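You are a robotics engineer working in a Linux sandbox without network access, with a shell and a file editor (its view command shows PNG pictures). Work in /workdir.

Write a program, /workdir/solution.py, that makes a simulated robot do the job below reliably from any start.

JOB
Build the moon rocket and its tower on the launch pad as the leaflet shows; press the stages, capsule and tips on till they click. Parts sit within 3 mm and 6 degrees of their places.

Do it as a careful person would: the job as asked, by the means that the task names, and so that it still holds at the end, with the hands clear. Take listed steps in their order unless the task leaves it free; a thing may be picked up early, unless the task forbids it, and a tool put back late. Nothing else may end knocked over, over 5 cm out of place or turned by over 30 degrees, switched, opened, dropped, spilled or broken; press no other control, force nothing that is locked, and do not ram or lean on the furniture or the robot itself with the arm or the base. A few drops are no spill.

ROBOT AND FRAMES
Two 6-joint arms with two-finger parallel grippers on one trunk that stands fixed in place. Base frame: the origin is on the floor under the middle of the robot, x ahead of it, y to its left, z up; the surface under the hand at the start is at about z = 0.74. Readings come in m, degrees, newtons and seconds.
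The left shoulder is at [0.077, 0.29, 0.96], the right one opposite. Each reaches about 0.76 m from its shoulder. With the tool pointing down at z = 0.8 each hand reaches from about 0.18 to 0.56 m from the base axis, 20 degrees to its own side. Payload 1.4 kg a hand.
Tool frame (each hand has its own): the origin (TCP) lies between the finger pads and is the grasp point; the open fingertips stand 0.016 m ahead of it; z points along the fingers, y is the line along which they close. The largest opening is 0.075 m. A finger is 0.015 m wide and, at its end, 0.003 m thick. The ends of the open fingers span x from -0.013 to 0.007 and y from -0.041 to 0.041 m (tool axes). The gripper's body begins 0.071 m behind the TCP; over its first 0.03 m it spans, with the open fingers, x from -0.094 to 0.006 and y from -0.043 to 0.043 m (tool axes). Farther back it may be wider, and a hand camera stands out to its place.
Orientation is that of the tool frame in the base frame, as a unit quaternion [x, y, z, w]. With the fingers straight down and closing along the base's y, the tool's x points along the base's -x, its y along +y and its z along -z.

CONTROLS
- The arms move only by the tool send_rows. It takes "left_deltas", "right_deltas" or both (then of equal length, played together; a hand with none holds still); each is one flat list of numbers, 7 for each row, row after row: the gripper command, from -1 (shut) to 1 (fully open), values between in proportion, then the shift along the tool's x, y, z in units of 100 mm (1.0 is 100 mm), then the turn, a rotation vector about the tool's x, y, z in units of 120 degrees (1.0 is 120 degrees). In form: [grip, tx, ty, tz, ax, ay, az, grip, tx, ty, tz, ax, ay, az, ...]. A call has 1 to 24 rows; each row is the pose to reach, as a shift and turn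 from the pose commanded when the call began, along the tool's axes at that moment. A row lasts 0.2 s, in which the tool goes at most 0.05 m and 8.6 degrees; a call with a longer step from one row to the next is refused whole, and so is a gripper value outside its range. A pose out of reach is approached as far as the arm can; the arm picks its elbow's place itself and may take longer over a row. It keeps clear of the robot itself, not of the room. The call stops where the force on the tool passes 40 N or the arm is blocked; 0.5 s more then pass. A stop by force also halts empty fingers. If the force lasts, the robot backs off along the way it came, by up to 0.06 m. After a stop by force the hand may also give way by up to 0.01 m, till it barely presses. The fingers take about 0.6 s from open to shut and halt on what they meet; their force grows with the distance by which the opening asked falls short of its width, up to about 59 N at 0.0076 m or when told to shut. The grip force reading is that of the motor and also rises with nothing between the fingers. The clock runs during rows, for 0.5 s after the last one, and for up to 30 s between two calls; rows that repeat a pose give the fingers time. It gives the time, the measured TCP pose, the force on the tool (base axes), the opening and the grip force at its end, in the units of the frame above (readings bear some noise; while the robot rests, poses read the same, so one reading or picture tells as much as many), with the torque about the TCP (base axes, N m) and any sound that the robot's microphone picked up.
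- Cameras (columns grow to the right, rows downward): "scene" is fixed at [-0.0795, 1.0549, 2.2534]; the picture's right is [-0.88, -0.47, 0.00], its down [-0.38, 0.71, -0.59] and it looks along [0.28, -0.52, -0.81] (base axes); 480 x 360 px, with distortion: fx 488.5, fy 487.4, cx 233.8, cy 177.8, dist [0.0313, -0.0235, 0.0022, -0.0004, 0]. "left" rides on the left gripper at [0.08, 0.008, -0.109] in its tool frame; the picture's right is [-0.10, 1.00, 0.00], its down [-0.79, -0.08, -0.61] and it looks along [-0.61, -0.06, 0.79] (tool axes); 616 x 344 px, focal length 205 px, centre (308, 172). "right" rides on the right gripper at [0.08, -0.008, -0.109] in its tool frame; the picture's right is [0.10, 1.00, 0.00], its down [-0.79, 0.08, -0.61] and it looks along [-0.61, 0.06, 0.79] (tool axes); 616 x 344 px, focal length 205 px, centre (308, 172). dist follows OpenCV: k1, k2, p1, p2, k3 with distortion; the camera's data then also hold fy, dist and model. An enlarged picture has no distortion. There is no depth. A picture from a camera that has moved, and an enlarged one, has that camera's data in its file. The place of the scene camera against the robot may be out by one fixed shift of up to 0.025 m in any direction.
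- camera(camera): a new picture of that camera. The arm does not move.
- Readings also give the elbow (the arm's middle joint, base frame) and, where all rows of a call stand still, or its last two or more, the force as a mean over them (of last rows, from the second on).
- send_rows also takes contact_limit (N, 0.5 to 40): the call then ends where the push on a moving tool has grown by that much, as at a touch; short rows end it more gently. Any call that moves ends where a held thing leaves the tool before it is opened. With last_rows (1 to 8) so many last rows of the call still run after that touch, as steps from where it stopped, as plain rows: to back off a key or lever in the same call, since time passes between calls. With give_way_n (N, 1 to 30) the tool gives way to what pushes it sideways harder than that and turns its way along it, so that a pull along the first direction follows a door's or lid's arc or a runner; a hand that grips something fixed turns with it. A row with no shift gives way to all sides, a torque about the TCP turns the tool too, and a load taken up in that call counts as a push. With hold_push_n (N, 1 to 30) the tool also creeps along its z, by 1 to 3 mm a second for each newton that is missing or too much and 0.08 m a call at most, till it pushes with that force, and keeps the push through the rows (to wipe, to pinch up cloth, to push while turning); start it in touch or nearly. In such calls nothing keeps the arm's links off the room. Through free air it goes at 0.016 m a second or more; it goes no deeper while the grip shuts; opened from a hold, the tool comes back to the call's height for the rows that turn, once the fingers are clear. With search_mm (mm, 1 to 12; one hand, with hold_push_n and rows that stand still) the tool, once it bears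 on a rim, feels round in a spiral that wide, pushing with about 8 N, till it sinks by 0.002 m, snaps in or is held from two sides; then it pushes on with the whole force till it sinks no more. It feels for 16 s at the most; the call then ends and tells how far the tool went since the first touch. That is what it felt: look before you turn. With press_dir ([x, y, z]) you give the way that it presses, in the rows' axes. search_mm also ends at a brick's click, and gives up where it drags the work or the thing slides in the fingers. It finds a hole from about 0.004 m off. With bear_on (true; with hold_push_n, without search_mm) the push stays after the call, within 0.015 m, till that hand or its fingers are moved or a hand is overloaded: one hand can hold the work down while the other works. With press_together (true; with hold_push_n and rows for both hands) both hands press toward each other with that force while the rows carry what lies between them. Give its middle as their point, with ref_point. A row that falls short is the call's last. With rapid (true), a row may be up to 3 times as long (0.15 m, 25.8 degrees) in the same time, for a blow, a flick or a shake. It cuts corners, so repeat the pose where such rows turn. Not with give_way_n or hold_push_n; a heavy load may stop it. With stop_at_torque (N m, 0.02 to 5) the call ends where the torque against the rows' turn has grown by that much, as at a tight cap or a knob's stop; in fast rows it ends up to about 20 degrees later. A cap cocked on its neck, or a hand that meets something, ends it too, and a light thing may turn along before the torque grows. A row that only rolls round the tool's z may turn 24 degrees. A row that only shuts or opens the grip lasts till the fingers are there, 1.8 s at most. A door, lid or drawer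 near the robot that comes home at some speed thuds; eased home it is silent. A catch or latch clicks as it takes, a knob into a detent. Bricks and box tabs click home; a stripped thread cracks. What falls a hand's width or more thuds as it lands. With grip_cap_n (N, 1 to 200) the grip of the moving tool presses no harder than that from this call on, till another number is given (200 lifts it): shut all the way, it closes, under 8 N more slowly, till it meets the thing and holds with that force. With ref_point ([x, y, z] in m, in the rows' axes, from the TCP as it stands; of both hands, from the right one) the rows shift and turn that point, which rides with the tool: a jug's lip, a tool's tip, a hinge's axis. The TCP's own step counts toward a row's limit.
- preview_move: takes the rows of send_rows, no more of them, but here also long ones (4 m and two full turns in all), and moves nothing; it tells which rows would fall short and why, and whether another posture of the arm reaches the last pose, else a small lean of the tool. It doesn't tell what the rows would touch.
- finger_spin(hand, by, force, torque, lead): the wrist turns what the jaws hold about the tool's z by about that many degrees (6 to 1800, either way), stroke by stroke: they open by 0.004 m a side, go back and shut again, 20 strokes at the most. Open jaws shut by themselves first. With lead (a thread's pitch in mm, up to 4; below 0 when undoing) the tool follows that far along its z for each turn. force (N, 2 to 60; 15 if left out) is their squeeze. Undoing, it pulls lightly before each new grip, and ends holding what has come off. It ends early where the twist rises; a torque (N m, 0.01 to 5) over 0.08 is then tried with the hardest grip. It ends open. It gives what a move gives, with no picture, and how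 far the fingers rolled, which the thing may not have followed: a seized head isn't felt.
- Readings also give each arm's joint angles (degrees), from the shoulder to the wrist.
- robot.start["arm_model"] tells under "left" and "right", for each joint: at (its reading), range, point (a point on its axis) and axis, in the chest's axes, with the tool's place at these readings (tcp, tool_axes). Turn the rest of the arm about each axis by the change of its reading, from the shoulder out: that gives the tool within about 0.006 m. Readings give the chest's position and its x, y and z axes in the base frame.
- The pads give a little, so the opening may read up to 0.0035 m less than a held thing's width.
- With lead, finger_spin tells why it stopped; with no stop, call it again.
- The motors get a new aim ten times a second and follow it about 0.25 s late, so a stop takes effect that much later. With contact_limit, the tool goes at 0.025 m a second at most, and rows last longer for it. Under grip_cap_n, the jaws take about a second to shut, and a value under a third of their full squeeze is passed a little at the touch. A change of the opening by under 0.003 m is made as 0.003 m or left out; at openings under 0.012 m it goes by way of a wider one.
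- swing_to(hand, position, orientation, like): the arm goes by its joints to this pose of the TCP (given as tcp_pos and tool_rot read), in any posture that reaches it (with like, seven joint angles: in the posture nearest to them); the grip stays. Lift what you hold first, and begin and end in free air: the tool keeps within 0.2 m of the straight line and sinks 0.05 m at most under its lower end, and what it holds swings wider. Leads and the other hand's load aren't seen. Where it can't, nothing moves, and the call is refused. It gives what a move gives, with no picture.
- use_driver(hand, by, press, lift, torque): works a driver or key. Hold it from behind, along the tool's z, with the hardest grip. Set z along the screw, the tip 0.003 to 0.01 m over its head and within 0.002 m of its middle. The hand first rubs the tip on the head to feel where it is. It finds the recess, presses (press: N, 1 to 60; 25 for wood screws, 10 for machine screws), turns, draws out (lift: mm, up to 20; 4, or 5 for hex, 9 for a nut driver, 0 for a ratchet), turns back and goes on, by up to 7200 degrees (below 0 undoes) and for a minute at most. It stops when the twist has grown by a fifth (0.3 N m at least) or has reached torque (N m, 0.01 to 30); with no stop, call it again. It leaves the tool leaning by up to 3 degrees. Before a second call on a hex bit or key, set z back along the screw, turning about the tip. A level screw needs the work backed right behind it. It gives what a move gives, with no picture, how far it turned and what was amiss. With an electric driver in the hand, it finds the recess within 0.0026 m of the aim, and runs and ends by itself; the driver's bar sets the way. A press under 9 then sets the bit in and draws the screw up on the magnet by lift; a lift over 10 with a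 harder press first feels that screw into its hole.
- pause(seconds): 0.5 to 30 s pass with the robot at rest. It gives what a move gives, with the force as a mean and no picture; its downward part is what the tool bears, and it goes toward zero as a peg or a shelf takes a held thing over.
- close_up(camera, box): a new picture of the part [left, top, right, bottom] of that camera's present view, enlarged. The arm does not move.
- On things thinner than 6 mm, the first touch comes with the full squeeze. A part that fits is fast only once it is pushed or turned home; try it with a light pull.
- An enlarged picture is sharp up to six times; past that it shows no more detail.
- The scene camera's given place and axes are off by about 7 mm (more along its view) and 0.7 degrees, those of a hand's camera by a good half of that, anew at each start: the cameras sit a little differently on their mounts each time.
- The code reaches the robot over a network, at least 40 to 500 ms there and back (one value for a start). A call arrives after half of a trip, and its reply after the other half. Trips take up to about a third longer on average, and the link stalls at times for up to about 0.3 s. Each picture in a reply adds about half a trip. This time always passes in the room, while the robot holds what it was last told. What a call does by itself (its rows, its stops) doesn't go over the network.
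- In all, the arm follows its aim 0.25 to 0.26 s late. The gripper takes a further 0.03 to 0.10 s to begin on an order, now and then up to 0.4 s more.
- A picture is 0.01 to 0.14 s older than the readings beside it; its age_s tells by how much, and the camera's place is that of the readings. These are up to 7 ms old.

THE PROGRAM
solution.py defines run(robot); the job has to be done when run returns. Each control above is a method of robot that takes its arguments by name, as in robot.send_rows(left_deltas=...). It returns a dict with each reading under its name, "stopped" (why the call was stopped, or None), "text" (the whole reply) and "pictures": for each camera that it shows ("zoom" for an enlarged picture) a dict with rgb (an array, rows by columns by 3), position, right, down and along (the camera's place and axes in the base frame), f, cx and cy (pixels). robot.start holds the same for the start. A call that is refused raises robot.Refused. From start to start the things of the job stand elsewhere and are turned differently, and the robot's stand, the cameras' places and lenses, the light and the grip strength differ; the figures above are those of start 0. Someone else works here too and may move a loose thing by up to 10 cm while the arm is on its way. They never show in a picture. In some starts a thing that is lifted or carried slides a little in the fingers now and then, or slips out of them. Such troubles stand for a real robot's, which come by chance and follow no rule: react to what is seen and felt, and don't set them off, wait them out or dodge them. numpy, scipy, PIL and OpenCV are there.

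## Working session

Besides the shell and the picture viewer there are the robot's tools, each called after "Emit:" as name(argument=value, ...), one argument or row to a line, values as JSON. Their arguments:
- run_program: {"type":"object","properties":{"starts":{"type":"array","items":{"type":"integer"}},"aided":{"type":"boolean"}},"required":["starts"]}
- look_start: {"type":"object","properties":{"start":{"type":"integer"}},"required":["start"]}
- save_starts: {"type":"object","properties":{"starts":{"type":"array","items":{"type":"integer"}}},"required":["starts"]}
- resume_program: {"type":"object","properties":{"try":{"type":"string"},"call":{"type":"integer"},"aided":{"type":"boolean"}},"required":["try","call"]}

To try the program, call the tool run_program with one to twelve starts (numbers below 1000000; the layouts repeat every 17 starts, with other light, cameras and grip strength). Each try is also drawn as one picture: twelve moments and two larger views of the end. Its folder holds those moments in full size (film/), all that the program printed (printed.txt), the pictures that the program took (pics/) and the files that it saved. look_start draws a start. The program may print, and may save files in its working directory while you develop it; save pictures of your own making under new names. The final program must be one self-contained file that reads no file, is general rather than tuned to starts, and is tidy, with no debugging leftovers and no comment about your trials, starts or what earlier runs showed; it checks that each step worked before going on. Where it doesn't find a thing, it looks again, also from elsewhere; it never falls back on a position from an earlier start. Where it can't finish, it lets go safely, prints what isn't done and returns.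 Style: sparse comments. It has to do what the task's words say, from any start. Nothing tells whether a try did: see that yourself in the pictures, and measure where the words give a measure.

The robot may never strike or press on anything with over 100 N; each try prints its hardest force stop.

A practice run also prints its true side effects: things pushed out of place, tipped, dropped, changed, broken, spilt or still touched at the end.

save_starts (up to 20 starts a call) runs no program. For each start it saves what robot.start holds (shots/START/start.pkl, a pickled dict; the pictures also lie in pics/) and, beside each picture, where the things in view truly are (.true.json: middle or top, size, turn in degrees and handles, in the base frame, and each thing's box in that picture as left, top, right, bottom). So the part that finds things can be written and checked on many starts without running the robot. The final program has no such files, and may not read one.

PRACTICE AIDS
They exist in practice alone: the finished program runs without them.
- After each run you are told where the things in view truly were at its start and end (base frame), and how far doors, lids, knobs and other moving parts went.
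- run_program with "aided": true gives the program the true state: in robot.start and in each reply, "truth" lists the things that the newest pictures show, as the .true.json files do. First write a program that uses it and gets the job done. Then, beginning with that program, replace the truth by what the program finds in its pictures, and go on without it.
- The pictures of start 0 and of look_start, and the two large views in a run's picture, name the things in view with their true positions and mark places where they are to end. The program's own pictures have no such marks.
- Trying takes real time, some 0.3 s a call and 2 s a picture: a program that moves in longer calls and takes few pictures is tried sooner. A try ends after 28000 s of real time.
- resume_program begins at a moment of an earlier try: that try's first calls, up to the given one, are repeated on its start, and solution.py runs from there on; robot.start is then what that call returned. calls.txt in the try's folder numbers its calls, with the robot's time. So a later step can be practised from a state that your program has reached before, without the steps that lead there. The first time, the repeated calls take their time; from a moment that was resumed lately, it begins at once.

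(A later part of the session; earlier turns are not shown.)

Emit:
run_program(
  starts=[1,2,4,6,7,9],
  aided=true,
)

```text
start 1: the program ran to its end; ended at 336 s after 198 calls; force stops 0; side effects: none; picture: runs/047_start1/film.png
truly, at the start (base frame, m): launch pad middle [0.422, 0.15, 0.764], turned -90.0 degrees; tail unit middle [0.308, 0.283, 0.772], turned -93.0 degrees; tail fin middle [0.322, 0.41, 0.775], turned -90.0 degrees; short booster pair middle [0.399, 0.34, 0.816], turned 21.0 degrees; tail fin middle [0.322, 0.485, 0.775], turned -90.0 degrees; short booster pair middle [0.494, 0.415, 0.816], turned -11.0 degrees; booster yoke middle [0.275, 0.059, 0.755], turned 142.0 degrees; launch tower middle [0.512, -0.025, 0.833], turned -90.0 degrees; first stage middle [0.404, 0.459, 0.77], turned -170.0 degrees; red booster tip middle [0.535, 0.029, 0.759], turned -7.0 degrees; red booster tip middle [0.462, -0.108, 0.759], turned 142.0 degrees; red booster tip middle [0.528, 0.127, 0.759], turned -120.0 degrees; red booster tip middle [0.275, -0.105, 0.759], turned 153.0 degrees; second stage middle [0.511, -0.233, 0.768], turned -35.0 degrees; crew capsule middle [0.262, 0.166, 0.765], turned -108.0 degrees; nose spike middle [0.324, -0.085, 0.755], turned -27.0 degrees
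truly, at the end (base frame, m): launch pad middle [0.422, 0.15, 0.764], turned -90.0 degrees; tail unit middle [0.428, 0.177, 0.8], turned -82.0 degrees; tail fin middle [0.322, 0.41, 0.775], turned -90.0 degrees; short booster pair middle [0.399, 0.34, 0.816], turned 21.0 degrees; tail fin middle [0.322, 0.485, 0.775], turned -90.0 degrees; short booster pair middle [0.494, 0.415, 0.816], turned -11.0 degrees; booster yoke middle [0.275, 0.059, 0.755], turned 142.0 degrees; launch tower middle [0.512, -0.025, 0.833], turned -90.0 degrees; first stage middle [0.404, 0.459, 0.77], turned -170.0 degrees; red booster tip middle [0.535, 0.029, 0.759], turned -7.0 degrees; red booster tip middle [0.462, -0.108, 0.759], turned 142.0 degrees; red booster tip middle [0.528, 0.127, 0.759], turned -120.0 degrees; red booster tip middle [0.275, -0.105, 0.759], turned 153.0 degrees; second stage middle [0.511, -0.233, 0.768], turned -35.0 degrees; crew capsule middle [0.262, 0.166, 0.765], turned -108.0 degrees; nose spike middle [0.324, -0.085, 0.755], turned -27.0 degrees
DROPPED tail unit at [408. 179. 808.]; trying again
, line 52, in g
    r=f(*a,**k)
  File "/workdir/dev/job.py", line 527, in do
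    self.advance(step, shunned)
    ~~~~~~~~~~~~^^^^^^^^^^^^^^^
  File "/workdir/dev/devrun.py", line 52, in g
    r=f(*a,**k)
  File "/workdir/dev/job.py", line 501, in advance
    raise Impasse('the %s is nowhere to be seen' % (PAD if self.pad.lost else step.kind).name)
arm.Impasse: the tail unit is nowhere to be seen

start 2: the program ran to its end; ended at 788 s after 560 calls; force stops 0; side effects: none; picture: runs/047_start2/film.png
truly, at the start (base frame, m): launch pad middle [0.48, 0.104, 0.764], turned -90.0 degrees; tail unit middle [0.364, 0.014, 0.772], turned 73.0 degrees; tail fin middle [0.379, 0.363, 0.775], turned -90.0 degrees; short booster pair middle [0.317, 0.294, 0.816], turned -52.0 degrees; tail fin middle [0.379, 0.438, 0.775], turned -90.0 degrees; short booster pair middle [0.596, 0.469, 0.816], turned 175.0 degrees; booster yoke middle [0.347, -0.302, 0.754], turned -45.0 degrees; launch tower middle [0.57, -0.071, 0.833], turned -90.0 degrees; first stage middle [0.379, 0.494, 0.77], turned 56.0 degrees; red booster tip middle [0.279, -0.045, 0.751], turned 144.0 degrees; red booster tip middle [0.437, -0.028, 0.759], turned 114.0 degrees; red booster tip middle [0.457, -0.155, 0.759], turned -95.0 degrees; red booster tip middle [0.569, -0.169, 0.759], turned -38.0 degrees; second stage middle [0.601, 0.124, 0.768], turned 31.0 degrees; crew capsule middle [0.362, -0.184, 0.765], turned -149.0 degrees; nose spike middle [0.455, -0.074, 0.755], turned 2.0 degrees
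truly, at the end (base frame, m): launch pad middle [0.48, 0.104, 0.764], turned -90.0 degrees; tail unit middle [0.48, 0.104, 0.79], turned 90.0 degrees; tail fin middle [0.516, 0.104, 0.794], turned -91.0 degrees; short booster pair middle [0.479, 0.068, 0.834], turned 90.0 degrees; tail fin middle [0.444, 0.104, 0.794], turned 90.0 degrees; short booster pair middle [0.48, 0.139, 0.834], turned 90.0 degrees; booster yoke middle [0.378, -0.149, 0.774], turned 57.0 degrees; launch tower middle [0.57, -0.071, 0.833], turned -90.0 degrees; first stage middle [0.48, 0.104, 0.859], turned 112.0 degrees; red booster tip middle [0.279, -0.045, 0.751], turned 144.0 degrees; red booster tip middle [0.437, -0.028, 0.759], turned 114.0 degrees; red booster tip middle [0.457, -0.155, 0.759], turned -95.0 degrees; red booster tip middle [0.569, -0.169, 0.759], turned -38.0 degrees; second stage middle [0.601, 0.124, 0.768], turned 31.0 degrees; crew capsule middle [0.362, -0.184, 0.765], turned -149.0 degrees; nose spike middle [0.455, -0.074, 0.755], turned 2.0 degrees
DROPPED booster pair at [319. 271. 811.]; trying again
the booster pair is not where it was; trying again
the fingers closed beside the booster pair; trying again
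the fingers closed beside the booster pair; trying again
the fingers closed beside the booster pair; trying again
the booster pair is not where it was; trying again
the pad is not where it was; trying again
the left hand did not get there; trying again
DROPPED yoke at [ 366. -153.  810.]; trying again
ir/dev/devrun.py", line 52, in g
    r=f(*a,**k)
  File "/workdir/dev/job.py", line 527, in do
    self.advance(step, shunned)
    ~~~~~~~~~~~~^^^^^^^^^^^^^^^
  File "/workdir/dev/devrun.py", line 52, in g
    r=f(*a,**k)
  File "/workdir/dev/job.py", line 508, in advance
    raise Impasse('the %s cannot be brought to its seat' % step.kind.name)
arm.Impasse: the yoke cannot be brought to its seat

start 4: the program ran to its end; ended at 1824 s after 1053 calls; force stops 0; side effects: none; picture: runs/047_start4/film.png
truly, at the start (base frame, m): launch pad middle [0.412, 0.013, 0.764], turned -12.0 degrees; tail unit middle [0.594, 0.13, 0.772], turned 108.0 degrees; tail fin middle [0.376, 0.251, 0.775], turned -90.0 degrees; short booster pair middle [0.321, 0.2, 0.816], turned 174.0 degrees; tail fin middle [0.376, 0.326, 0.775], turned -90.0 degrees; short booster pair middle [0.596, 0.272, 0.816], turned 177.0 degrees; booster yoke middle [0.315, -0.165, 0.755], turned 128.0 degrees; launch tower middle [0.569, -0.183, 0.833], turned -90.0 degrees; first stage middle [0.472, 0.342, 0.77], turned 157.0 degrees; red booster tip middle [0.455, -0.224, 0.759], turned -50.0 degrees; red booster tip middle [0.421, -0.406, 0.759], turned -43.0 degrees; red booster tip middle [0.621, -0.295, 0.759], turned 38.0 degrees; red booster tip middle [0.356, -0.399, 0.759], turned 172.0 degrees; second stage middle [0.586, 0.01, 0.768], turned -66.0 degrees;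 crew capsule middle [0.293, -0.407, 0.761], turned 125.0 degrees; nose spike middle [0.322, -0.355, 0.755], turned 169.0 degrees
truly, at the end (base frame, m): launch pad middle [0.412, 0.013, 0.764], turned -12.0 degrees; tail unit middle [0.411, 0.013, 0.79], turned -12.0 degrees; tail fin middle [0.419, 0.048, 0.794], turned -12.0 degrees; short booster pair middle [0.447, 0.005, 0.834], turned 168.0 degrees; tail fin middle [0.404, -0.023, 0.794], turned 170.0 degrees; short booster pair middle [0.377, 0.021, 0.834], turned 168.0 degrees; booster yoke middle [0.411, 0.013, 0.895], turned 168.0 degrees; launch tower middle [0.498, 0.046, 0.851], turned -12.0 degrees; first stage middle [0.411, 0.013, 0.859], turned 108.0 degrees; red booster tip middle [0.373, 0.004, 0.91], turned -81.0 degrees; red booster tip middle [0.45, 0.022, 0.91], turned 15.0 degrees; red booster tip middle [0.38, 0.037, 0.91], turned 103.0 degrees; red booster tip middle [0.443, -0.011, 0.91], turned -80.0 degrees; second stage middle [0.411, 0.013, 0.93], turned -80.0 degrees; crew capsule middle [0.411, 0.013, 0.965], turned 54.0 degrees; nose spike middle [0.411, 0.013, 0.991], turned 69.0 degrees
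DROPPED booster pair at [518. 249. 888.]; trying again
DROPPED first stage at [401. 244. 817.]; trying again
DROPPED booster tip at [ 401. -395.  819.]; trying again
DROPPED spike at [ 348. -304.  812.]; trying again
DROPPED launch tower at [ 544. -183.  833.]; trying again

start 6: the program ran to its end; ended at 1999 s after 1200 calls; force stops 0; side effects: none; picture: runs/047_start6/film.png
truly, at the start (base frame, m): launch pad middle [0.475, 0.132, 0.764], turned -88.0 degrees; tail unit middle [0.241, 0.536, 0.77], turned 32.0 degrees; tail fin middle [0.322, 0.41, 0.775], turned -90.0 degrees; short booster pair middle [0.265, 0.22, 0.816], turned 168.0 degrees; tail fin middle [0.322, 0.485, 0.775], turned -90.0 degrees; short booster pair middle [0.301, 0.651, 0.752], turned -175.0 degrees; booster yoke middle [0.28, 0.041, 0.755], turned -90.0 degrees; launch tower middle [0.512, -0.025, 0.833], turned -90.0 degrees; first stage middle [0.47, 0.507, 0.77], turned 94.0 degrees; red booster tip middle [0.348, -0.211, 0.759], turned 136.0 degrees; red booster tip middle [0.519, -0.104, 0.759], turned -3.0 degrees; red booster tip middle [0.366, -0.017, 0.759], turned -116.0 degrees; red booster tip middle [0.233, -0.089, 0.751], turned 101.0 degrees; second stage middle [0.311, -0.074, 0.768], turned 148.0 degrees; crew capsule middle [0.237, -0.058, 0.761], turned 90.0 degrees; nose spike middle [0.395, -0.166, 0.755], turned -56.0 degrees
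truly, at the end (base frame, m): launch pad middle [0.475, 0.132, 0.764], turned -88.0 degrees; tail unit middle [0.475, 0.132, 0.79], turned -88.0 degrees; tail fin middle [0.512, 0.133, 0.794], turned -90.0 degrees; short booster pair middle [0.476, 0.096, 0.834], turned 92.0 degrees; tail fin middle [0.439, 0.131, 0.794], turned 92.0 degrees; short booster pair middle [0.474, 0.168, 0.834], turned -88.0 degrees; booster yoke middle [0.475, 0.132, 0.895], turned 92.0 degrees; launch tower middle [0.528, 0.056, 0.851], turned -88.0 degrees; first stage middle [0.475, 0.132, 0.859], turned -81.0 degrees; red booster tip middle [0.459, 0.096, 0.91], turned -34.0 degrees; red booster tip middle [0.491, 0.169, 0.91], turned 55.0 degrees; red booster tip middle [0.457, 0.168, 0.91], turned 83.0 degrees; red booster tip middle [0.493, 0.097, 0.91], turned -140.0 degrees; second stage middle [0.475, 0.132, 0.93], turned 142.0 degrees; crew capsule middle [0.475, 0.132, 0.965], turned -174.0 degrees; nose spike middle [0.475, 0.132, 0.991], turned -173.0 degrees
the fin does not go on; trying again
the fin is not where it was; trying again
the fin is not where it was; trying again
DROPPED first stage at [300. 234. 912.]; trying again
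DROPPED booster tip at [ 398. -140.  816.]; trying again

start 7: the program ran to its end; ended at 1451 s after 965 calls; force stops 0; side effects: none; picture: runs/047_start7/film.png
truly, at the start (base frame, m): launch pad middle [0.463, 0.173, 0.764], turned -1.0 degrees; tail unit middle [0.351, 0.39, 0.772], turned -4.0 degrees; tail fin middle [0.414, 0.383, 0.775], turned -91.0 degrees; short booster pair middle [0.631, 0.238, 0.816], turned 172.0 degrees; tail fin middle [0.416, 0.458, 0.775], turned -91.0 degrees; short booster pair middle [0.347, 0.62, 0.752], turned 154.0 degrees; booster yoke middle [0.427, -0.086, 0.755], turned 141.0 degrees; launch tower middle [0.595, -0.056, 0.833], turned -91.0 degrees; first stage middle [0.589, 0.394, 0.77], turned 2.0 degrees; red booster tip middle [0.618, -0.25, 0.759], turned 50.0 degrees; red booster tip middle [0.596, -0.186, 0.759], turned -153.0 degrees; red booster tip middle [0.389, 0.045, 0.759], turned -95.0 degrees; red booster tip middle [0.401, -0.172, 0.759], turned -176.0 degrees; second stage middle [0.502, -0.231, 0.768], turned -119.0 degrees; crew capsule middle [0.664, -0.158, 0.762], turned 168.0 degrees; nose spike middle [0.377, -0.232, 0.755], turned 156.0 degrees
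truly, at the end (base frame, m): launch pad middle [0.463, 0.173, 0.764], turned -1.0 degrees; tail unit middle [0.463, 0.173, 0.79], turned 179.0 degrees; tail fin middle [0.463, 0.209, 0.794], turned -1.0 degrees; short booster pair middle [0.499, 0.172, 0.834], turned 179.0 degrees; tail fin middle [0.462, 0.136, 0.794], turned 179.0 degrees; short booster pair middle [0.427, 0.174, 0.834], turned 179.0 degrees; booster yoke middle [0.463, 0.173, 0.895], turned 179.0 degrees; launch tower middle [0.578, -0.006, 0.759], turned -57.0 degrees; first stage middle [0.463, 0.173, 0.859], turned 73.0 degrees; red booster tip middle [0.499, 0.189, 0.91], turned 129.0 degrees; red booster tip middle [0.498, 0.155, 0.91], turned -174.0 degrees; red booster tip middle [0.426, 0.157, 0.91], turned -91.0 degrees; red booster tip middle [0.427, 0.191, 0.91], turned 95.0 degrees; second stage middle [0.463, 0.173, 0.93], turned -165.0 degrees; crew capsule middle [0.463, 0.173, 0.965], turned -116.0 degrees; nose spike middle [0.463, 0.173, 0.991], turned -102.0 degrees
DROPPED first stage at [624. 274. 951.]; trying again
DROPPED yoke at [462. -17. 840.]; trying again
DROPPED booster tip at [392.  22. 890.]; trying again
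DROPPED launch tower at [507. -49. 789.]; trying again
evrun.py", line 52, in g
    r=f(*a,**k)
  File "/workdir/dev/job.py", line 527, in do
    self.advance(step, shunned)
    ~~~~~~~~~~~~^^^^^^^^^^^^^^^
  File "/workdir/dev/devrun.py", line 52, in g
    r=f(*a,**k)
  File "/workdir/dev/job.py", line 508, in advance
    raise Impasse('the %s cannot be brought to its seat' % step.kind.name)
arm.Impasse: the launch tower cannot be brought to its seat

start 9: the program ran to its end; ended at 1926 s after 1052 calls; force stops 0; side effects: none; picture: runs/047_start9/film.png
truly, at the start (base frame, m): launch pad middle [0.499, 0.189, 0.764], turned 175.0 degrees; tail unit middle [0.298, 0.194, 0.772], turned 152.0 degrees; tail fin middle [0.353, 0.437, 0.775], turned -88.0 degrees; short booster pair middle [0.42, 0.348, 0.816], turned 162.0 degrees; tail fin middle [0.351, 0.512, 0.775], turned -88.0 degrees; short booster pair middle [0.406, 0.56, 0.816], turned -11.0 degrees; booster yoke middle [0.345, -0.034, 0.755], turned 14.0 degrees; launch tower middle [0.557, 0.008, 0.833], turned -88.0 degrees; first stage middle [0.538, 0.545, 0.77], turned 176.0 degrees; red booster tip middle [0.265, 0.01, 0.751], turned 81.0 degrees; red booster tip middle [0.381, -0.258, 0.751], turned 150.0 degrees; red booster tip middle [0.432, -0.041, 0.759], turned -35.0 degrees; red booster tip middle [0.33, 0.107, 0.759], turned 145.0 degrees; second stage middle [0.503, -0.202, 0.768], turned 163.0 degrees; crew capsule middle [0.61, -0.053, 0.765], turned 97.0 degrees; nose spike middle [0.542, -0.069, 0.755], turned -28.0 degrees
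truly, at the end (base frame, m): launch pad middle [0.499, 0.189, 0.764], turned 175.0 degrees; tail unit middle [0.499, 0.189, 0.79], turned -5.0 degrees; tail fin middle [0.497, 0.153, 0.794], turned 179.0 degrees; short booster pair middle [0.463, 0.192, 0.834], turned 175.0 degrees; tail fin middle [0.502, 0.225, 0.794], turned -4.0 degrees; short booster pair middle [0.535, 0.186, 0.834], turned -5.0 degrees; booster yoke middle [0.499, 0.19, 0.895], turned -5.0 degrees; launch tower middle [0.417, 0.146, 0.851], turned -5.0 degrees; first stage middle [0.499, 0.189, 0.859], turned 164.0 degrees; red booster tip middle [0.465, 0.209, 0.91], turned 175.0 degrees; red booster tip middle [0.462, 0.176, 0.91], turned -138.0 degrees; red booster tip middle [0.534, 0.169, 0.91], turned 167.0 degrees; red booster tip middle [0.537, 0.203, 0.91], turned -156.0 degrees; second stage middle [0.499, 0.189, 0.93], turned 149.0 degrees; crew capsule middle [0.499, 0.189, 0.965], turned 135.0 degrees; nose spike middle [0.499, 0.189, 0.991], turned 12.0 degrees
DROPPED tail unit at [355. 213. 822.]; trying again
DROPPED booster pair at [452. 191. 897.]; trying again
DROPPED first stage at [548. 194. 969.]; trying again
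DROPPED yoke at [400.   4. 884.]; trying again
DROPPED second stage at [514.  26. 935.]; trying again
```

```bash
cd /workdir/runs; for s in 1 2 7; do echo == $s; grep -E "PLAN|SETBACK|DONE|SEARCH|stopped|LOWER|END|PUTBY" 047_start$s/trace.txt | cut -c1-170 | tail -$([ $s = 2 ] && echo 36 || echo 12); done; ls 047_start1/film | head -20
```

```text
== 1
  76 SEARCH 16 lost []
  76 PLAN t80 cpu20 tail unit [306.4 283.2 748. ] left cost 1.3 w44 tilt 7->7 seat H[ 0.1  0.2 44.1]
  93 SETBACK DROPPED tail unit at [408. 179. 808.]
 112 SEARCH [] lost ['tail unit']
 112 SEARCH [] lost ['tail unit']
 132 SEARCH [] lost ['tail unit']
 132 SEARCH [] lost ['tail unit']
 154 SEARCH [] lost ['tail unit']
 154 SEARCH [] lost ['tail unit']
 174 SEARCH [] lost ['tail unit']
 197 SEARCH [] lost ['tail unit']
 198 END t336 cpu92 mem536
== 2
 197 PLAN t254 cpu37 booster pair [308.2 291.1 748.2] left cost 1.6 w25 tilt -23->-23 seat H[ -0.   13.8 105.2]
 214 SETBACK DROPPED booster pair at [319. 271. 811.]
 232 SEARCH [('booster pair', array([372., 128., 764.]), 92)] lost []
 232 PLAN t289 cpu55 booster pair [372.3 128.5 763.8] left cost 3.7 w59 tilt -11->-8 rest [ 394.2 -149.3  760.5] 90 H[10.8  0.  97.4]
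 239 SETBACK the booster pair is not where it was
 261 SEARCH [('booster pair', array([400., 148., 760.]), 90)] lost []
 261 PLAN t341 cpu59 booster pair [399.8 148.1 760.5] left cost 2.9 w59 tilt -22->67 seat H[  9.8   0.  100.1]
 272 SETBACK the fingers closed beside the booster pair
 273 PLAN t360 cpu65 booster pair [399.5 148.5 762. ] left cost 4.0 w59 tilt -31->60 seat H[  9.    0.  101.4]
 285 SETBACK the fingers closed beside the booster pair
 286 PLAN t380 cpu71 booster pair [402.  149.  762.2] left cost 5.0 w59 tilt -23->67 seat H[  9.8   0.  100.1]
 298 SETBACK the fingers closed beside the booster pair
 299 PLAN t401 cpu78 booster pair [404.  149.1 760. ] left cost 5.5 w59 tilt -38->52 seat H[ 8.1  0.  82.5]
 306 SETBACK the booster pair is not where it was
 326 SEARCH [('booster pair', array([330., 263., 766.]), 90)] lost []
 326 PLAN t435 cpu86 booster pair [330.2 262.8 765.5] left cost 4.5 w59 tilt 22->-75 seat H[-10.9   0.   76.9]
 350 SETBACK the pad is not where it was
 359 PLAN t497 cpu93 booster pair [408.3 271.4 748. ] left cost 1.3 w25 tilt -23->-23 seat H[ -0.   20.2 105.2]
 388 LOWER booster pair True [-0.2 -0.3 -0.3 -0.1  0.   0.1]
 394 DONE booster pair False
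 394 PLAN t541 cpu95 booster pair [587.2 465.2 748. ] left cost 1.8 w59 tilt -30->-30 seat H[-3.9  0.  79.7]
 426 LOWER booster pair True [-0.2  1.   1.8 -0.4  0.2 -0.3]
 432 DONE booster pair False
 432 PLAN t592 cpu102 first stage [325.6 521.8 769.6] left cost 4.1 w44 tilt 33->-60 rest [ 390. -130.  748.] 0 H[-10.    0.   49.6]
 456 PLAN t632 cpu106 first stage [ 387.7 -130.7  748. ] left cost 1.7 w24 tilt -30->-30 seat H[ -3.9   0.  103.7]
 483 LOWER first stage True [ 1.7 -1.4  1.1 -0.1 -0.2  0.1]
 492 PLAN t679 cpu108 first stage [470.1  99.8 804.4] left cost 1.6 w27 tilt -23->-23 visit H[ -2.1   0.  100.4]
 498 SETBACK the left hand did not get there
 499 PLAN t686 cpu108 first stage [471.  100.1 804.5] left cost 2.7 w27 tilt -15->-15 visit H[ -0.9   0.  100.3]
 517 DONE first stage True
 517 PLAN t709 cpu110 yoke [ 337.1 -304.2  747.3] right cost 4.1 w44 tilt 8->-0 rest [360. -90. 748.] 0 H[-1.  0. 22.]
 537 SETBACK DROPPED yoke at [ 366. -153.  810.]
 558 SEARCH [] lost ['yoke']
 558 SEARCH [('yoke', array([522.,  55., 767.]), 3)] lost []
 558 PLAN t767 cpu127 yoke [522.1  55.4 767.3] None
 560 END t788 cpu127 mem527
== 7
 842    !! stopped in row 4 (right hand): the arm was blocked; the commanded pose is now the measured one ['stopped in row 4 (right hand): the arm was blocked; the comman
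 849 PLAN t1274 cpu158 capsule [473.9 181.9 950.3] left cost 1.5 w10 tilt -22->-22 visit H[-2.1  0.  43.4]
 868 DONE capsule True
 868 PLAN t1302 cpu166 spike [ 402.2 -211.3  755.5] right cost 5.4 w15 tilt -8->-8 rest [483.4   7.8 755.5] 90 H[13.2  0.  10.2]
 892 PLAN t1343 cpu168 spike [484.4   8.3 755.5] left cost 3.4 w15 tilt -52->37 seat H[ 9.9  0.  19.8]
 919 LOWER spike True [-0.5 -0.9  1.3 -0.3  0.1  0.2]
 927 DONE spike True
 927 PLAN t1396 cpu171 launch tower [610.3 -45.  748. ] right cost 4.1 w22 tilt -38->-38 rest [420.   0. 748.] 0 H[ -4.4   0.  119.2]
 946 SETBACK DROPPED launch tower at [507. -49. 789.]
 964 SEARCH [('launch tower', array([522., -43., 759.]), 90)] lost []
 964 PLAN t1443 cpu175 launch tower [521.9 -43.1 759. ] None
 965 END t1451 cpu175 mem515
00_0s.png
01_17s.png
02_36s.png
03_52s.png
04_69s.png
05_106s.png
06_118s.png
07_141s.png
08_178s.png
09_230s.png
10_290s.png
11_336s.png
```

View /workdir/runs/047_start7/film.png

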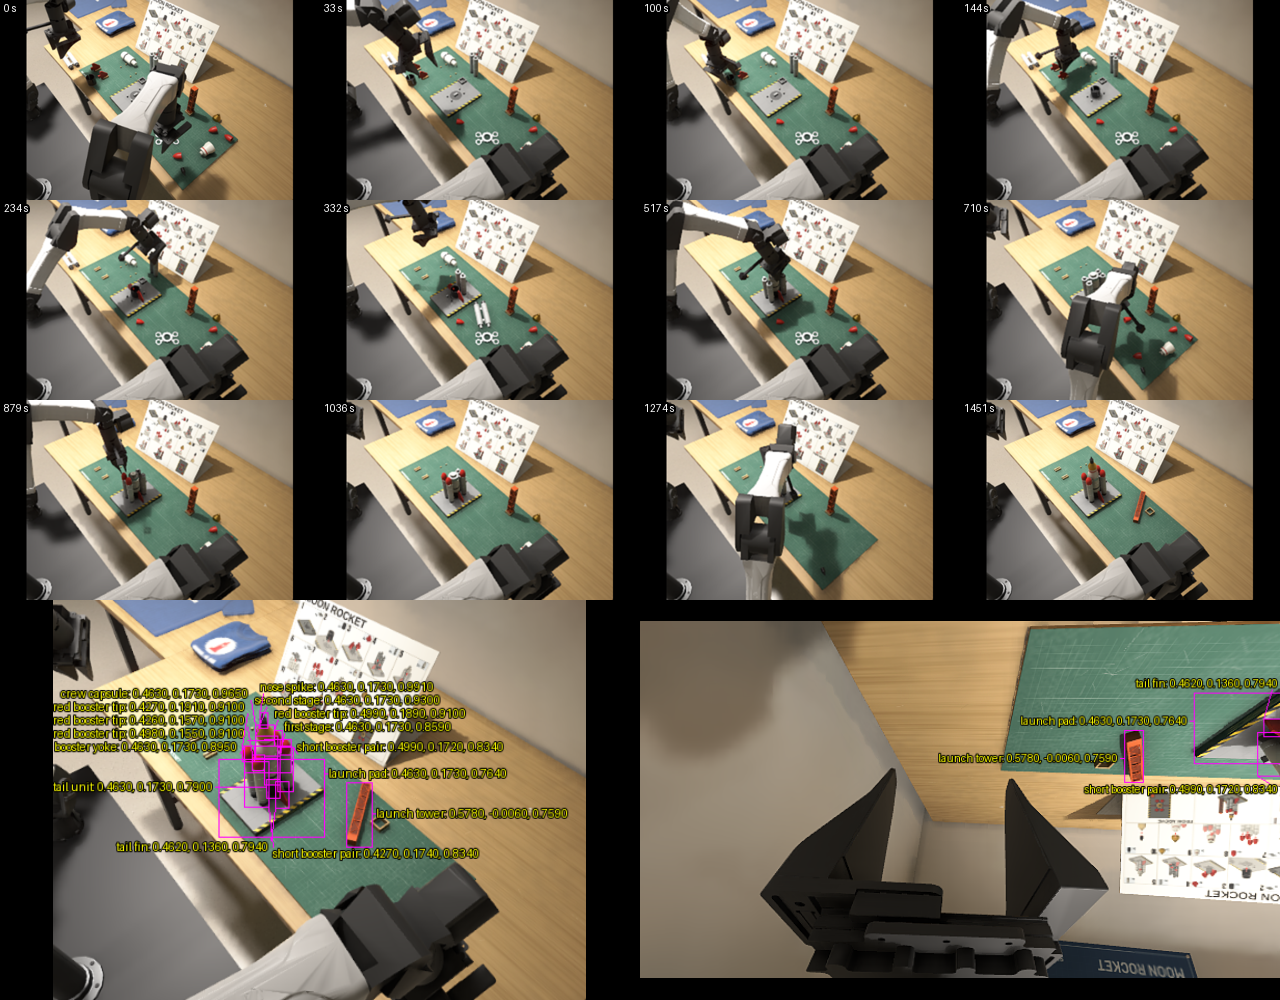

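```bash
cd /workdir/runs; ls 047_start1/pics | grep png | tail -75 | head -24 | tr '\n' ' '; echo; ls 047_start2/pics | grep png | tail -14| tr '\n' ' '; cat ../mont.py; grep -E "true (tail|booster yoke)" 047_start1/trace.txt 047_start2/trace.txt | tail -5
```

```text
072_zoom.png 073_zoom.png 074_zoom.png 078_zoom.png 079_zoom.png 080_zoom.png 081_zoom.png 085_zoom.png 086_zoom.png 087_zoom.png 088_zoom.png 093_zoom.png 094_zoom.png 097_zoom.png 106_zoom.png 114_zoom.png 115_zoom.png 116_zoom.png 117_zoom.png 120_zoom.png 121_zoom.png 122_zoom.png 124_zoom.png 129_zoom.png 
575_zoom.png 582_zoom.png 590_zoom.png 591_zoom.png 592_zoom.png 593_zoom.png 596_zoom.png 597_zoom.png 598_zoom.png 599_zoom.png 604_zoom.png 605_zoom.png 606_zoom.png 607_zoom.png import sys,cv2,numpy as np
def mont(files,out,cols=3,scale=1.0,label=True):
    ims=[cv2.imread(f) if isinstance(f,str) else f for f in files]
    ims=[cv2.resize(i,None,fx=scale,fy=scale,interpolation=cv2.INTER_AREA if scale<1 else cv2.INTER_CUBIC) if scale!=1 else i for i in ims]
    h=max(i.shape[0] for i in ims); w=max(i.shape[1] for i in ims)
    rows=(len(ims)+cols-1)//cols
    M=np.zeros((rows*h,cols*w,3),np.uint8)
    for k,i in enumerate(ims):
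        r,c=divmod(k,cols); M[r*h:r*h+i.shape[0],c*w:c*w+i.shape[1]]=i
        if label and isinstance(files[k],str): cv2.putText(M,files[k].split('/')[-1][:-4],(c*w+3,r*h+14),0,0.45,(0,255,255),1)
    cv2.imwrite(out,M)
if __name__=='__main__':
    mont(sys.argv[4:],sys.argv[1],int(sys.argv[2]),float(sys.argv[3]))
047_start2/trace.txt: 188    true tail fin- [  -0.  -36.   54. -180.    0.]
047_start2/trace.txt: 189    true tail unit [  -0.   -1.   26. -180.    0.]
047_start2/trace.txt: 189    true tail fin- [   1.  -37.   46. -180.    0.]
047_start2/trace.txt: 190    true tail fin- [   1.  -38.   37. -180.    0.]
047_start2/trace.txt: 191    true tail fin- [  -0.  -37.   30. -180.    0.]
```

```bash
cd /workdir/runs; A=047_start1/pics; B=047_start2/pics; python3 ../mont.py ../pics/a.png 3 0.7 $A/114_zoom.png $A/115_zoom.png $A/120_zoom.png $A/121_zoom.png $A/129_zoom.png $A/130_zoom.png $B/590_zoom.png $B/591_zoom.png $B/596_zoom.png $B/597_zoom.png $B/604_zoom.png $B/605_zoom.png; cat ../dev/shapes.py | sed -n 120,242p
```

```text
                k = max(1, int(np.hypot(z1 - z0, r1 - r0) / 0.0015))
                for a in np.arctan2(eye[1] - y, eye[0] - x) + np.array([-1, 1]) * np.arccos(c):
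                    A, B = (np.array([x + r * np.cos(a), y + r * np.sin(a), z]) for r, z in ((r0, z0), (r1, z1)))
                    P.append(A + (B - A) * (np.arange(k)[:, None] + 0.5) / k)
                    D.append(np.tile(unit(B - A), (k, 1)))
        return np.vstack(P), np.vstack(D)


class Group:
    """Shapes that move as one; their poses are given in the group's frame."""

    def __init__(self, members, middle):
        self.members, self.middle = members, middle

    def outline(self, eye):
        lines = [(T, *shape.outline(apply(inv(T), eye))) for shape, T in self.members]
        return np.vstack([apply(T, P) for T, P, _ in lines]), np.vstack([D @ T[:3, :3].T for T, _, D in lines])

    def hides(self, P, eye):
        return np.any([shape.hides(apply(inv(T), P), apply(inv(T), eye)) for shape, T in self.members], 0)


def visible_outline(shape, T, view, others=(), most=400):
    eye = view.T[:3, 3]
    P, D = shape.outline(apply(inv(T), eye))
    W = apply(T, P)
    uv = view.project(W)
    keep = np.nonzero((uv > 3).all(1) & (uv < (view.w - 4, view.h - 4)).all(1) & ((W - eye) @ view.T[:3, 2] > 0.02))[0]
    keep = keep[np.linspace(0, len(keep) - 1, min(len(keep), 2 * most)).astype(int)]
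    keep = keep[~shape.hides(P[keep], apply(inv(T), eye))]
    for other, To, *slack in (*others, *view.near):
        keep = keep[~other.hides(apply(inv(To), W[keep]), apply(inv(To), eye), *slack)]
    keep = keep[np.linspace(0, len(keep) - 1, min(len(keep), most)).astype(int)]
    return P[keep], D[keep]


def edge_profiles(view, uv, n, reach):
    """Contrast and brightness along each normal, within reach pixels either way; also the samples' places and step."""
    step = max(1.0, reach / 7)
    image = view.blurred(step)
    k = np.arange(-int(np.ceil(reach / step)) - 2, int(np.ceil(reach / step)) + 3) * step
    at = (uv[:, None] + n[:, None] * k[:, None]).astype(np.float32)
    side = (n[:, None, ::-1] * (1, -1) * 1.3 * step).astype(np.float32)
    v = sum(cv2.remap(image, at + s * side, None, cv2.INTER_LINEAR, borderMode=cv2.BORDER_REPLICATE) for s in (-1, 0, 1)) / 3
    level = cv2.blur(v, (7, 1), borderType=cv2.BORDER_REPLICATE)[:, 1:-1] + 18
    g = (v[:, 2:] - v[:, :-2]) / level
    mean = g.mean(2)
    return np.sqrt(mean ** 2 + 3 * ((g - mean[..., None]) ** 2).sum(2)), level.mean(2), k[1:-1], step


def find_edges(view, uv, n, reach):
    """Offsets and strengths of the three best edges on each normal."""
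    g, level, k, step = edge_profiles(view, uv, n, reach)
    # Blur draws an edge toward its dark side; weighting by brightness draws it back.
    slope = g * level ** 1.5
    a, b, c = slope[:, :-2], slope[:, 1:-1], slope[:, 2:]
    peak = np.where((b >= a) & (b > c), g[:, 1:-1], 0)
    offset = k[1:-1] + step * 0.5 * (a - c) / np.minimum(a - 2 * b + c, -1e-6)
    best = np.argsort(-peak, axis=1)[:, :3]
    peak, offset = np.take_along_axis(peak, best, 1), np.take_along_axis(offset, best, 1)
    power = peak ** 2 / (peak ** 2 + 0.07 ** 2) * np.sqrt(peak / (peak.max(1, keepdims=True) + 1e-6))
    return np.where(peak > 0, offset, 0), power


def edge_rows(shape, T, view, P, D):
    W = apply(T, P)
    uv = view.project(W)
    tangent = view.project(W + 1e-4 * D @ T[:3, :3].T) - uv
    n = unit(tangent)[:, ::-1] * (1, -1)
    Pc = apply(inv(view.T), W)
    g = np.c_[n, -(n * Pc[:, :2]).sum(1) / Pc[:, 2]] * (view.f / Pc[:, 2:]) @ view.T[:3, :3].T
    seen = np.clip(norm(tangent, axis=1) / 1e-4 * Pc[:, 2] / view.f, 0, 1)
    return uv, n, np.c_[g, np.cross(W - apply(T, shape.middle), g)], seen


class Fit:
    def __init__(self, T, score, count, cov):
        self.T, self.score, self.count, self.cov = T, score, count, cov


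def fit_pose(shape, T, views, spread=(0.01,) * 3 + (0.2,) * 3, reach=0.005, others=(), most=300, axes=None, fine=2.5):
    """Moves the shape till its outline lies on the pictures' edges. spread: how far the first guess may be out."""
    T0, centre = T, shape.middle
    A = np.kron(np.eye(2), np.eye(3) if axes is None else axes)
    prior = A @ np.diag(np.asarray(spread, float) ** -2) @ A.T
    scale = [v.f / norm(apply(T, centre) - v.T[:3, 3]) for v in views]
    steps = max(1, int(np.ceil(np.log(max(reach * max(scale) / fine, 1.01)) / np.log(1.7))))
    H, hit, count = prior, 0.0, 0.0
    for it in range(steps + 2):
        if it in (0, 2, steps):
            samples = [visible_outline(shape, T, v, others, most if it >= steps else most // 2) for v in views]
        J, offset, power, width, seen = [], [], [], [], []
        for v, (P, D), s in zip(views, samples, scale):
            if len(P) > 5:
                px = max(fine, reach * s / 1.7 ** it) if it < steps else fine
                uv, n, rows, w = edge_rows(shape, T, v, P, D)
                o, p = find_edges(v, uv, n, px)
                J.append(rows), offset.append(o), power.append(p), width.append(np.full(len(P), px)), seen.append(w)
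        if not J:
            return Fit(T0, 0.0, 0, np.linalg.inv(prior))
        J, offset, power, width, seen = map(np.concatenate, (J, offset, power, width, seen))
        back = gap(T @ shift(*centre), T0 @ shift(*centre))
        x = np.zeros(6)
        for narrow in (0.6, 0.4, 0.28, 0.22):
            sigma = width * narrow
            like = power * np.exp(-0.5 * ((offset - (J @ x)[:, None]) / sigma[:, None]) ** 2)
            total = like.sum(1)
            w = seen * total / (total + 0.15) / (sigma ** 2 + 0.5) / 6
            H = prior + (J.T * w) @ J
            x = np.linalg.solve(H, prior @ back + J.T @ (w * (like * offset).sum(1) / (total + 1e-9)))
        T = moved(T @ shift(*centre), x) @ shift(*-centre)
        hit = (power * np.exp(-0.5 * ((offset - (J @ x)[:, None]) / 0.8) ** 2)).max(1) @ seen
        count = seen.sum()
    return Fit(T, hit / max(count, 1), count, np.linalg.inv(H))


def fit_round(shape, T, enough, steps, *args):
    """The best fit from the pose and, as long as none scores enough, from shifted and tilted ones."""
    best = fit_pose(shape, T, *args)
    for step in steps:
        if best.score < enough:
            best = max(best, fit_pose(shape, moved(T, np.pad(step, (0, 6 - len(step)))), *args), key=lambda fit: fit.score)
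    return best
```

View /workdir/pics/a.png

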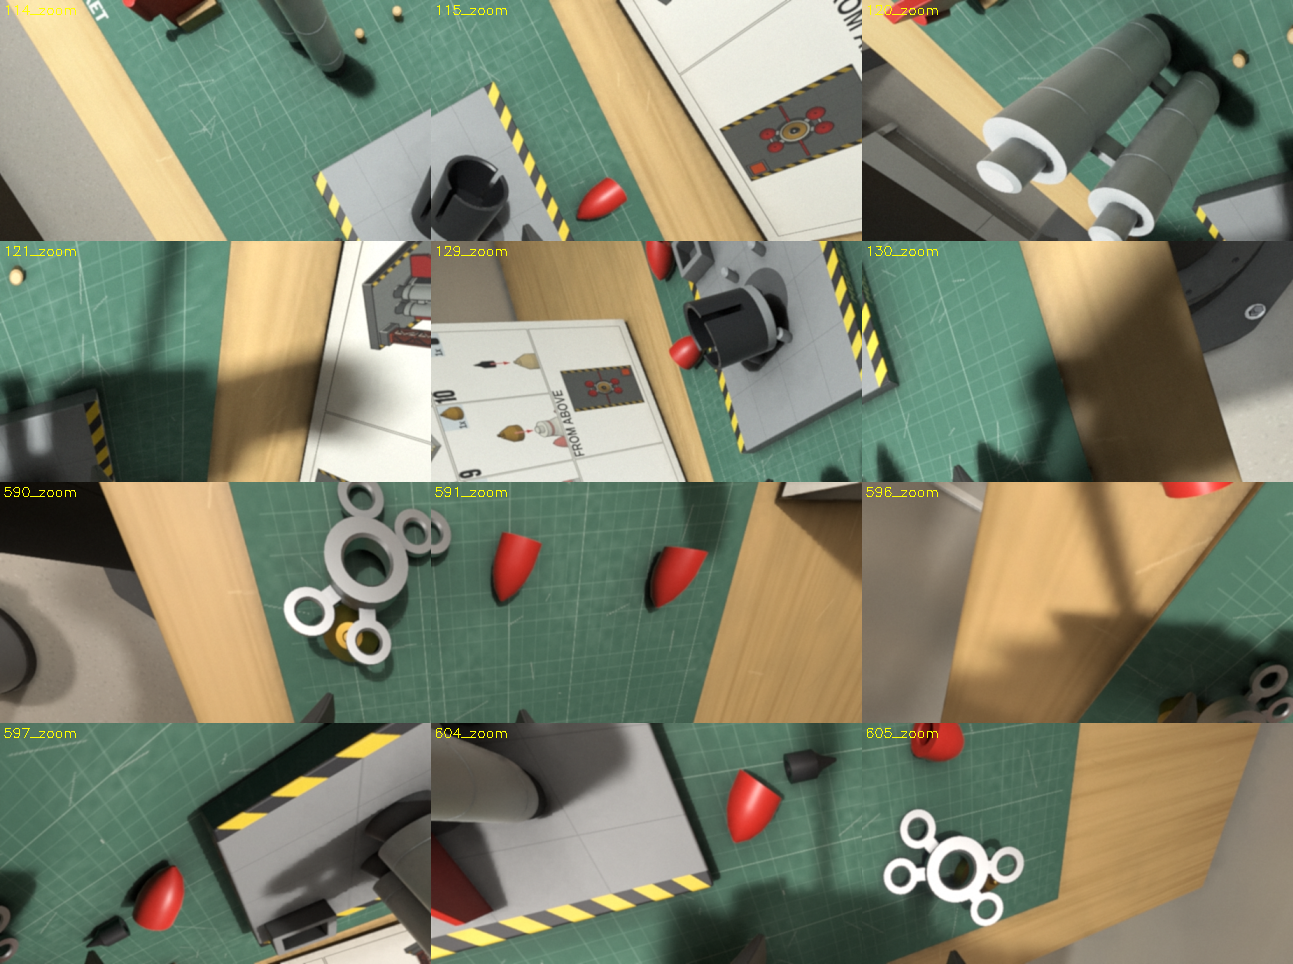

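```bash
cd /workdir/dev; cat vis.py | sed -n 1,75p; cat ../runs/047_start1/pics/114_zoom.json | head -c 900; echo; cat room.py; ls ../runs/047_start1/ck ../runs/047_start2/ck; sed -n 110,135p ../runs/047_start1/calls.txt
```

```text
import copy
import cv2
from kin import *

MAT_Z, TABLE_Z = 0.748, 0.74


class View:
    """A picture with its pinhole, the camera's pose T and the bodies near the lens that hide things."""

    def __init__(self, picture, T, cast):
        self.rgb, self.T, self.cast = np.ascontiguousarray(picture['rgb']), T, cast
        self.f, self.c = float(picture['f']), np.array([picture['cx'], picture['cy']], float) - 0.5
        self.h, self.w = self.rgb.shape[:2]
        self.near, self.cache = [], {}

    def blurred(self, step):
        level = int(round(np.log2(step) * 1.5))
        if level not in self.cache:
            self.cache[level] = cv2.GaussianBlur(self.rgb.astype(np.float32), (0, 0), 0.7 * 2 ** (level / 1.5))
        return self.cache[level]

    def posed(self, T):
        """The same picture, with the camera's pose given anew."""
        view = copy.copy(self)
        view.T, view.near = T, [(shape, T @ inv(self.T) @ Tn, slack) for shape, Tn, slack in self.near]
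        return view

    def pix(self, Pc):
        return Pc[..., :2] / np.maximum(Pc[..., 2:], 1e-3) * self.f + self.c

    def project(self, P):
        return self.pix((np.asarray(P) - self.T[:3, 3]) @ self.T[:3, :3])

    def sample(self, image, P):
        """What an image of this view's size holds where the points fall; 0 outside."""
        Pc = (np.asarray(P) - self.T[:3, 3]) @ self.T[:3, :3]
        u, v = np.moveaxis(np.rint(self.pix(Pc)).astype(int), -1, 0)
        inside = (u >= 0) & (u < self.w) & (v >= 0) & (v < self.h) & (Pc[..., 2] > 0)
        return image[v * inside, u * inside] * inside

    def paint(self, image, shape, T, value, rim=3):
        """Fills the shape's silhouette."""
        for _, points in shape.solids:
            P = apply(inv(self.T) @ T, points)
            front, back = P[P[:, 2] > 0.005], P[P[:, 2] <= 0.005]
            if len(front):
                cut = front[:, None] + (back - front[:, None]) * ((0.005 - front[:, None, 2:]) / (back[:, 2:] - front[:, None, 2:]))
                hull = cv2.convexHull(self.pix(np.vstack([front, cut.reshape(-1, 3)])).clip(-3e4, 3e4).round().astype(np.int32))
                cv2.fillConvexPoly(image, hull, value)
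                if rim:
                    cv2.polylines(image, [hull], True, value, 2 * rim)
        return image

    def rays(self, uv):
        uv = np.asarray(uv, float)
        return np.concatenate([(uv - self.c) / self.f, np.ones(uv.shape[:-1] + (1,))], -1)

    def on_plane(self, uv, z):
        d = self.rays(uv) @ self.T[:3, :3].T
        return self.T[:3, 3] + d * ((z - self.T[2, 3]) / np.minimum(d[..., 2:], -1e-3))


def green_mask(rgb):
    f = cv2.GaussianBlur(rgb, (0, 0), 1.5).astype(np.float32) + 4
    r, g, b = f[..., 0], f[..., 1], f[..., 2]
    return (g > 1.1 * r) & (g > 0.98 * b) & (g > 25)


def chroma(rgb):
    """Logarithms of red and of blue over green."""
    f = np.log(cv2.GaussianBlur(rgb.astype(np.float32), (0, 0), 1.2) + 4)
    return f[..., ::2] - f[..., 1:2]


{"position": [0.385, 0.1716, 1.0225], "right": [0.9061, -0.4175, 0.0692], "down": [-0.423, -0.8983, 0.1188], "along": [0.0126, -0.1368, -0.9905], "f": 450.7, "cx": 604.9, "cy": 378.3, "age_s": 0.046}
from parts import *

MAT_SIZE = np.array([0.32, 0.8])
MAT = Shape().box(0, 320, 0, 800, -8, 0).done()
CARD = Shape().box(0, 1, -210, 210, 0, 297).done()
LEAFLET = Shape().prism([(0, -6), (272, 138), (272, 156), (0, 260)], 1, -214, 214, False).done()
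WALL = Shape().box(0, 1200, -100, 0, -100, 800, False).done()
NONE, GROUND, GREY, DARK, RED, GOLD = range(6)


def lattice(low, high, step, z=0.0):
    x, y = np.meshgrid(np.arange(low[0], high[0], step), np.arange(low[1], high[1], step), indexing='ij')
    return np.stack([x, y, np.full(x.shape, z)], -1)


def clear_of_fingers(view):
    image = np.ones((view.h, view.w), np.uint8)
    for shape, T, _ in view.near:
        view.paint(image, shape, T, 0, max(3, int(view.f / 100)))
    return image


def cloth_mask(view, rim=0):
    red, blue = np.moveaxis(chroma(view.rgb) - view.cast, -1, 0)
    mask = cv2.morphologyEx(np.uint8((blue - red > 0.55) & (blue > 0.15)), cv2.MORPH_OPEN, np.ones((7, 7)))
    if mask.any():
        cv2.fillConvexPoly(mask, cv2.convexHull(cv2.findNonZero(cv2.dilate(mask, np.ones((2 * rim + 1,) * 2)))), 1)
    return mask


def mat_corner(views):
    """The mat's near right corner, to the nearest grid line."""
    P = lattice((0.1, -0.6), (0.9, 0.8), 0.005, MAT_Z)
    votes = sum(v.sample((2 * green_mask(v.rgb) - 1) * clear_of_fingers(v), P) for v in views)
    total = cv2.integral(np.tanh(votes / 2))
    i, j = np.rint(MAT_SIZE / 0.005).astype(int)
    boxes = total[i:, j:] - total[:-i, j:] - total[i:, :-j] + total[:-i, :-j]
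    corner = P[np.unravel_index(np.argmax(boxes), boxes.shape)]
    fit = fit_pose(MAT, shift(*corner), views, (0.01, 0.01) + (1e-5,) * 4, 0.012)
    return np.round(fit.T[:2, 3], 2)


class Room:
    """The mat, the table under it and the leaflet behind it."""

    def __init__(self, corner):
        self.low, self.high = corner, corner + MAT_SIZE
        self.table = corner - (0.06, 0.29), self.high + (0.3, 0.2)
        self.leaflet = []
        self.fixtures = [(MAT_PEGS, shift(*corner, MAT_Z)), (WALL, shift(0, corner[1] - 0.325, TABLE_Z))]

    def inset(self, P, box=None):
        low, high = box or (self.low, self.high)
        return np.minimum(*(np.minimum(P[..., k] - low[k], high[k] - P[..., k]) for k in (0, 1)))

    def floor(self, P, margin=0.0):
        return np.where(self.inset(P) > -margin, MAT_Z, TABLE_Z)

    def labels(self, view, known=()):
        """For each pixel: bare ground, the colour of what hides it, or nothing to go by."""
        small = view.on_plane(np.moveaxis(np.mgrid[1.5:view.h:4, 1.5:view.w:4][::-1], 0, -1), MAT_Z)
        mat, table = (cv2.resize(self.inset(small, box).clip(-1, 1), (view.w, view.h)) for box in (None, self.table))
        free = clear_of_fingers(view) * (table > 0)
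        for shape, T in (*self.leaflet, *known):
            view.paint(free, shape, T, 0, 2)
        light = cv2.GaussianBlur(view.rgb, (0, 0), 1.2).max(2)
        red, blue = np.moveaxis(chroma(view.rgb) - view.cast * (light[..., None] < 245), -1, 0)
        free[cloth_mask(view, 7) > 0] = 0
        green = (red < -0.19) & (mat > -0.006)
        wood = blue[(free > 0) & (mat < -0.01)]
        pale = min(np.percentile(wood, 60), -0.2) if len(wood) > 2000 else -0.36
        wood = (blue < np.where(light < 245, 0.6 * pale - 0.025, -0.1)) & (red > -0.06) & (mat < 0.006)
        grounds = (green & (free > 0), 110), (wood & (free > 0), 190)
        levels = [np.percentile(light[m], 60) if m.sum() > 1000 else usual for m, usual in grounds]
        dark = light < np.where(mat > 0, 0.5 * levels[0], 0.42 * levels[1])
        out = np.select([(red > 0.5) & (light > 35), (blue < -0.68) & (light > 35), dark, green | wood], [RED, GOLD, DARK, GROUND], GREY)
        return (out * free).astype(np.uint8)

    def find_leaflet(self, views):
        """It stands where no picture shows the table; it leans back from the front edge of that patch."""
        P = lattice((self.high[0] - 0.03, self.low[1] - 0.15), self.high + (0.22, 0), 0.004, TABLE_Z)
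        seen = np.array([v.sample(self.labels(v), P) for v in views])
        covered = (seen > GROUND).sum(0) > 3 * (seen == GROUND).sum(0)
        covered = cv2.morphologyEx(covered.astype(np.uint8), cv2.MORPH_CLOSE, np.ones((3, 3)))
        count, parts, stats, _ = cv2.connectedComponentsWithStats(cv2.morphologyEx(covered, cv2.MORPH_OPEN, np.ones((5, 25))))
        if count < 2:
            return
        patch = parts == 1 + np.argmax(stats[1:, cv2.CC_STAT_AREA])
        columns = np.nonzero(patch.any(0))[0]
        x, y = P[patch.argmax(0)[columns], columns, :2].T
        slope, base = theilslopes(x, y, method='joint')[:2]
        y = y[np.abs(x - base - slope * y) < 0.012]
        middle = (y.min() + y.max()) / 2
        lean = shift(z=0.007) @ turn(1, rad(29))
        T = shift(base + slope * middle - 0.009, middle, TABLE_Z) @ turn(2, -np.arctan(slope)) @ lean
        self.leaflet = [(LEAFLET, fit_pose(CARD, T, views, (0.006, 0.02, 1e-5, 1e-5, 1e-5, 0.03), 0.02).T @ inv(lean))]

    def find_cloth(self, views):
        P = lattice((self.low[0], self.high[1]), self.high + 0.3, 0.01, TABLE_Z + 0.015)
        seen = np.array([v.sample((1 + cloth_mask(v)) * clear_of_fingers(v), P) for v in views])
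        patch = P[(seen == 2).sum(0) > 0.4 * (seen > 0).sum(0) + 0.5, :2] / MM
        if len(patch) > 20:
            pile = Shape().solid([(*p + rim, z) for p in patch for rim in square(0, 0, 10) for z in (0, 40)])
            self.fixtures.append((pile.done(), shift(z=TABLE_Z)))


def colour_cast(views):
    """How far the camera shows the mat off its usual colour."""
    return np.median(np.vstack([chroma(v.rgb)[green_mask(v.rgb)][::20] for v in views]), 0) - (-0.31, -0.16)
../runs/047_start1/ck:
76.pkl
93.pkl

../runs/047_start2/ck:
106.pkl
139.pkl
162.pkl
197.pkl
214.pkl
240.pkl
273.pkl
286.pkl
299.pkl
307.pkl
350.pkl
394.pkl
432.pkl
456.pkl
492.pkl
499.pkl
517.pkl
537.pkl
75.pkl
110 142.5 s close_up
111 142.7 s close_up
112 142.9 s close_up
113 157.8 s send_rows
114 158.9 s pause
115 159.1 s close_up
116 159.3 s close_up
117 159.5 s close_up
118 159.8 s close_up
119 163.0 s send_rows
120 168.2 s send_rows
121 169.3 s pause
122 169.5 s close_up
123 169.7 s close_up
124 169.9 s close_up
125 170.2 s close_up
126 175.5 s send_rows
127 178.4 s send_rows
128 179.5 s pause
129 179.7 s close_up
130 179.9 s close_up
131 180.2 s close_up
132 180.4 s close_up
133 201.8 s send_rows
134 203.0 s pause
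135 203.1 s close_up
```

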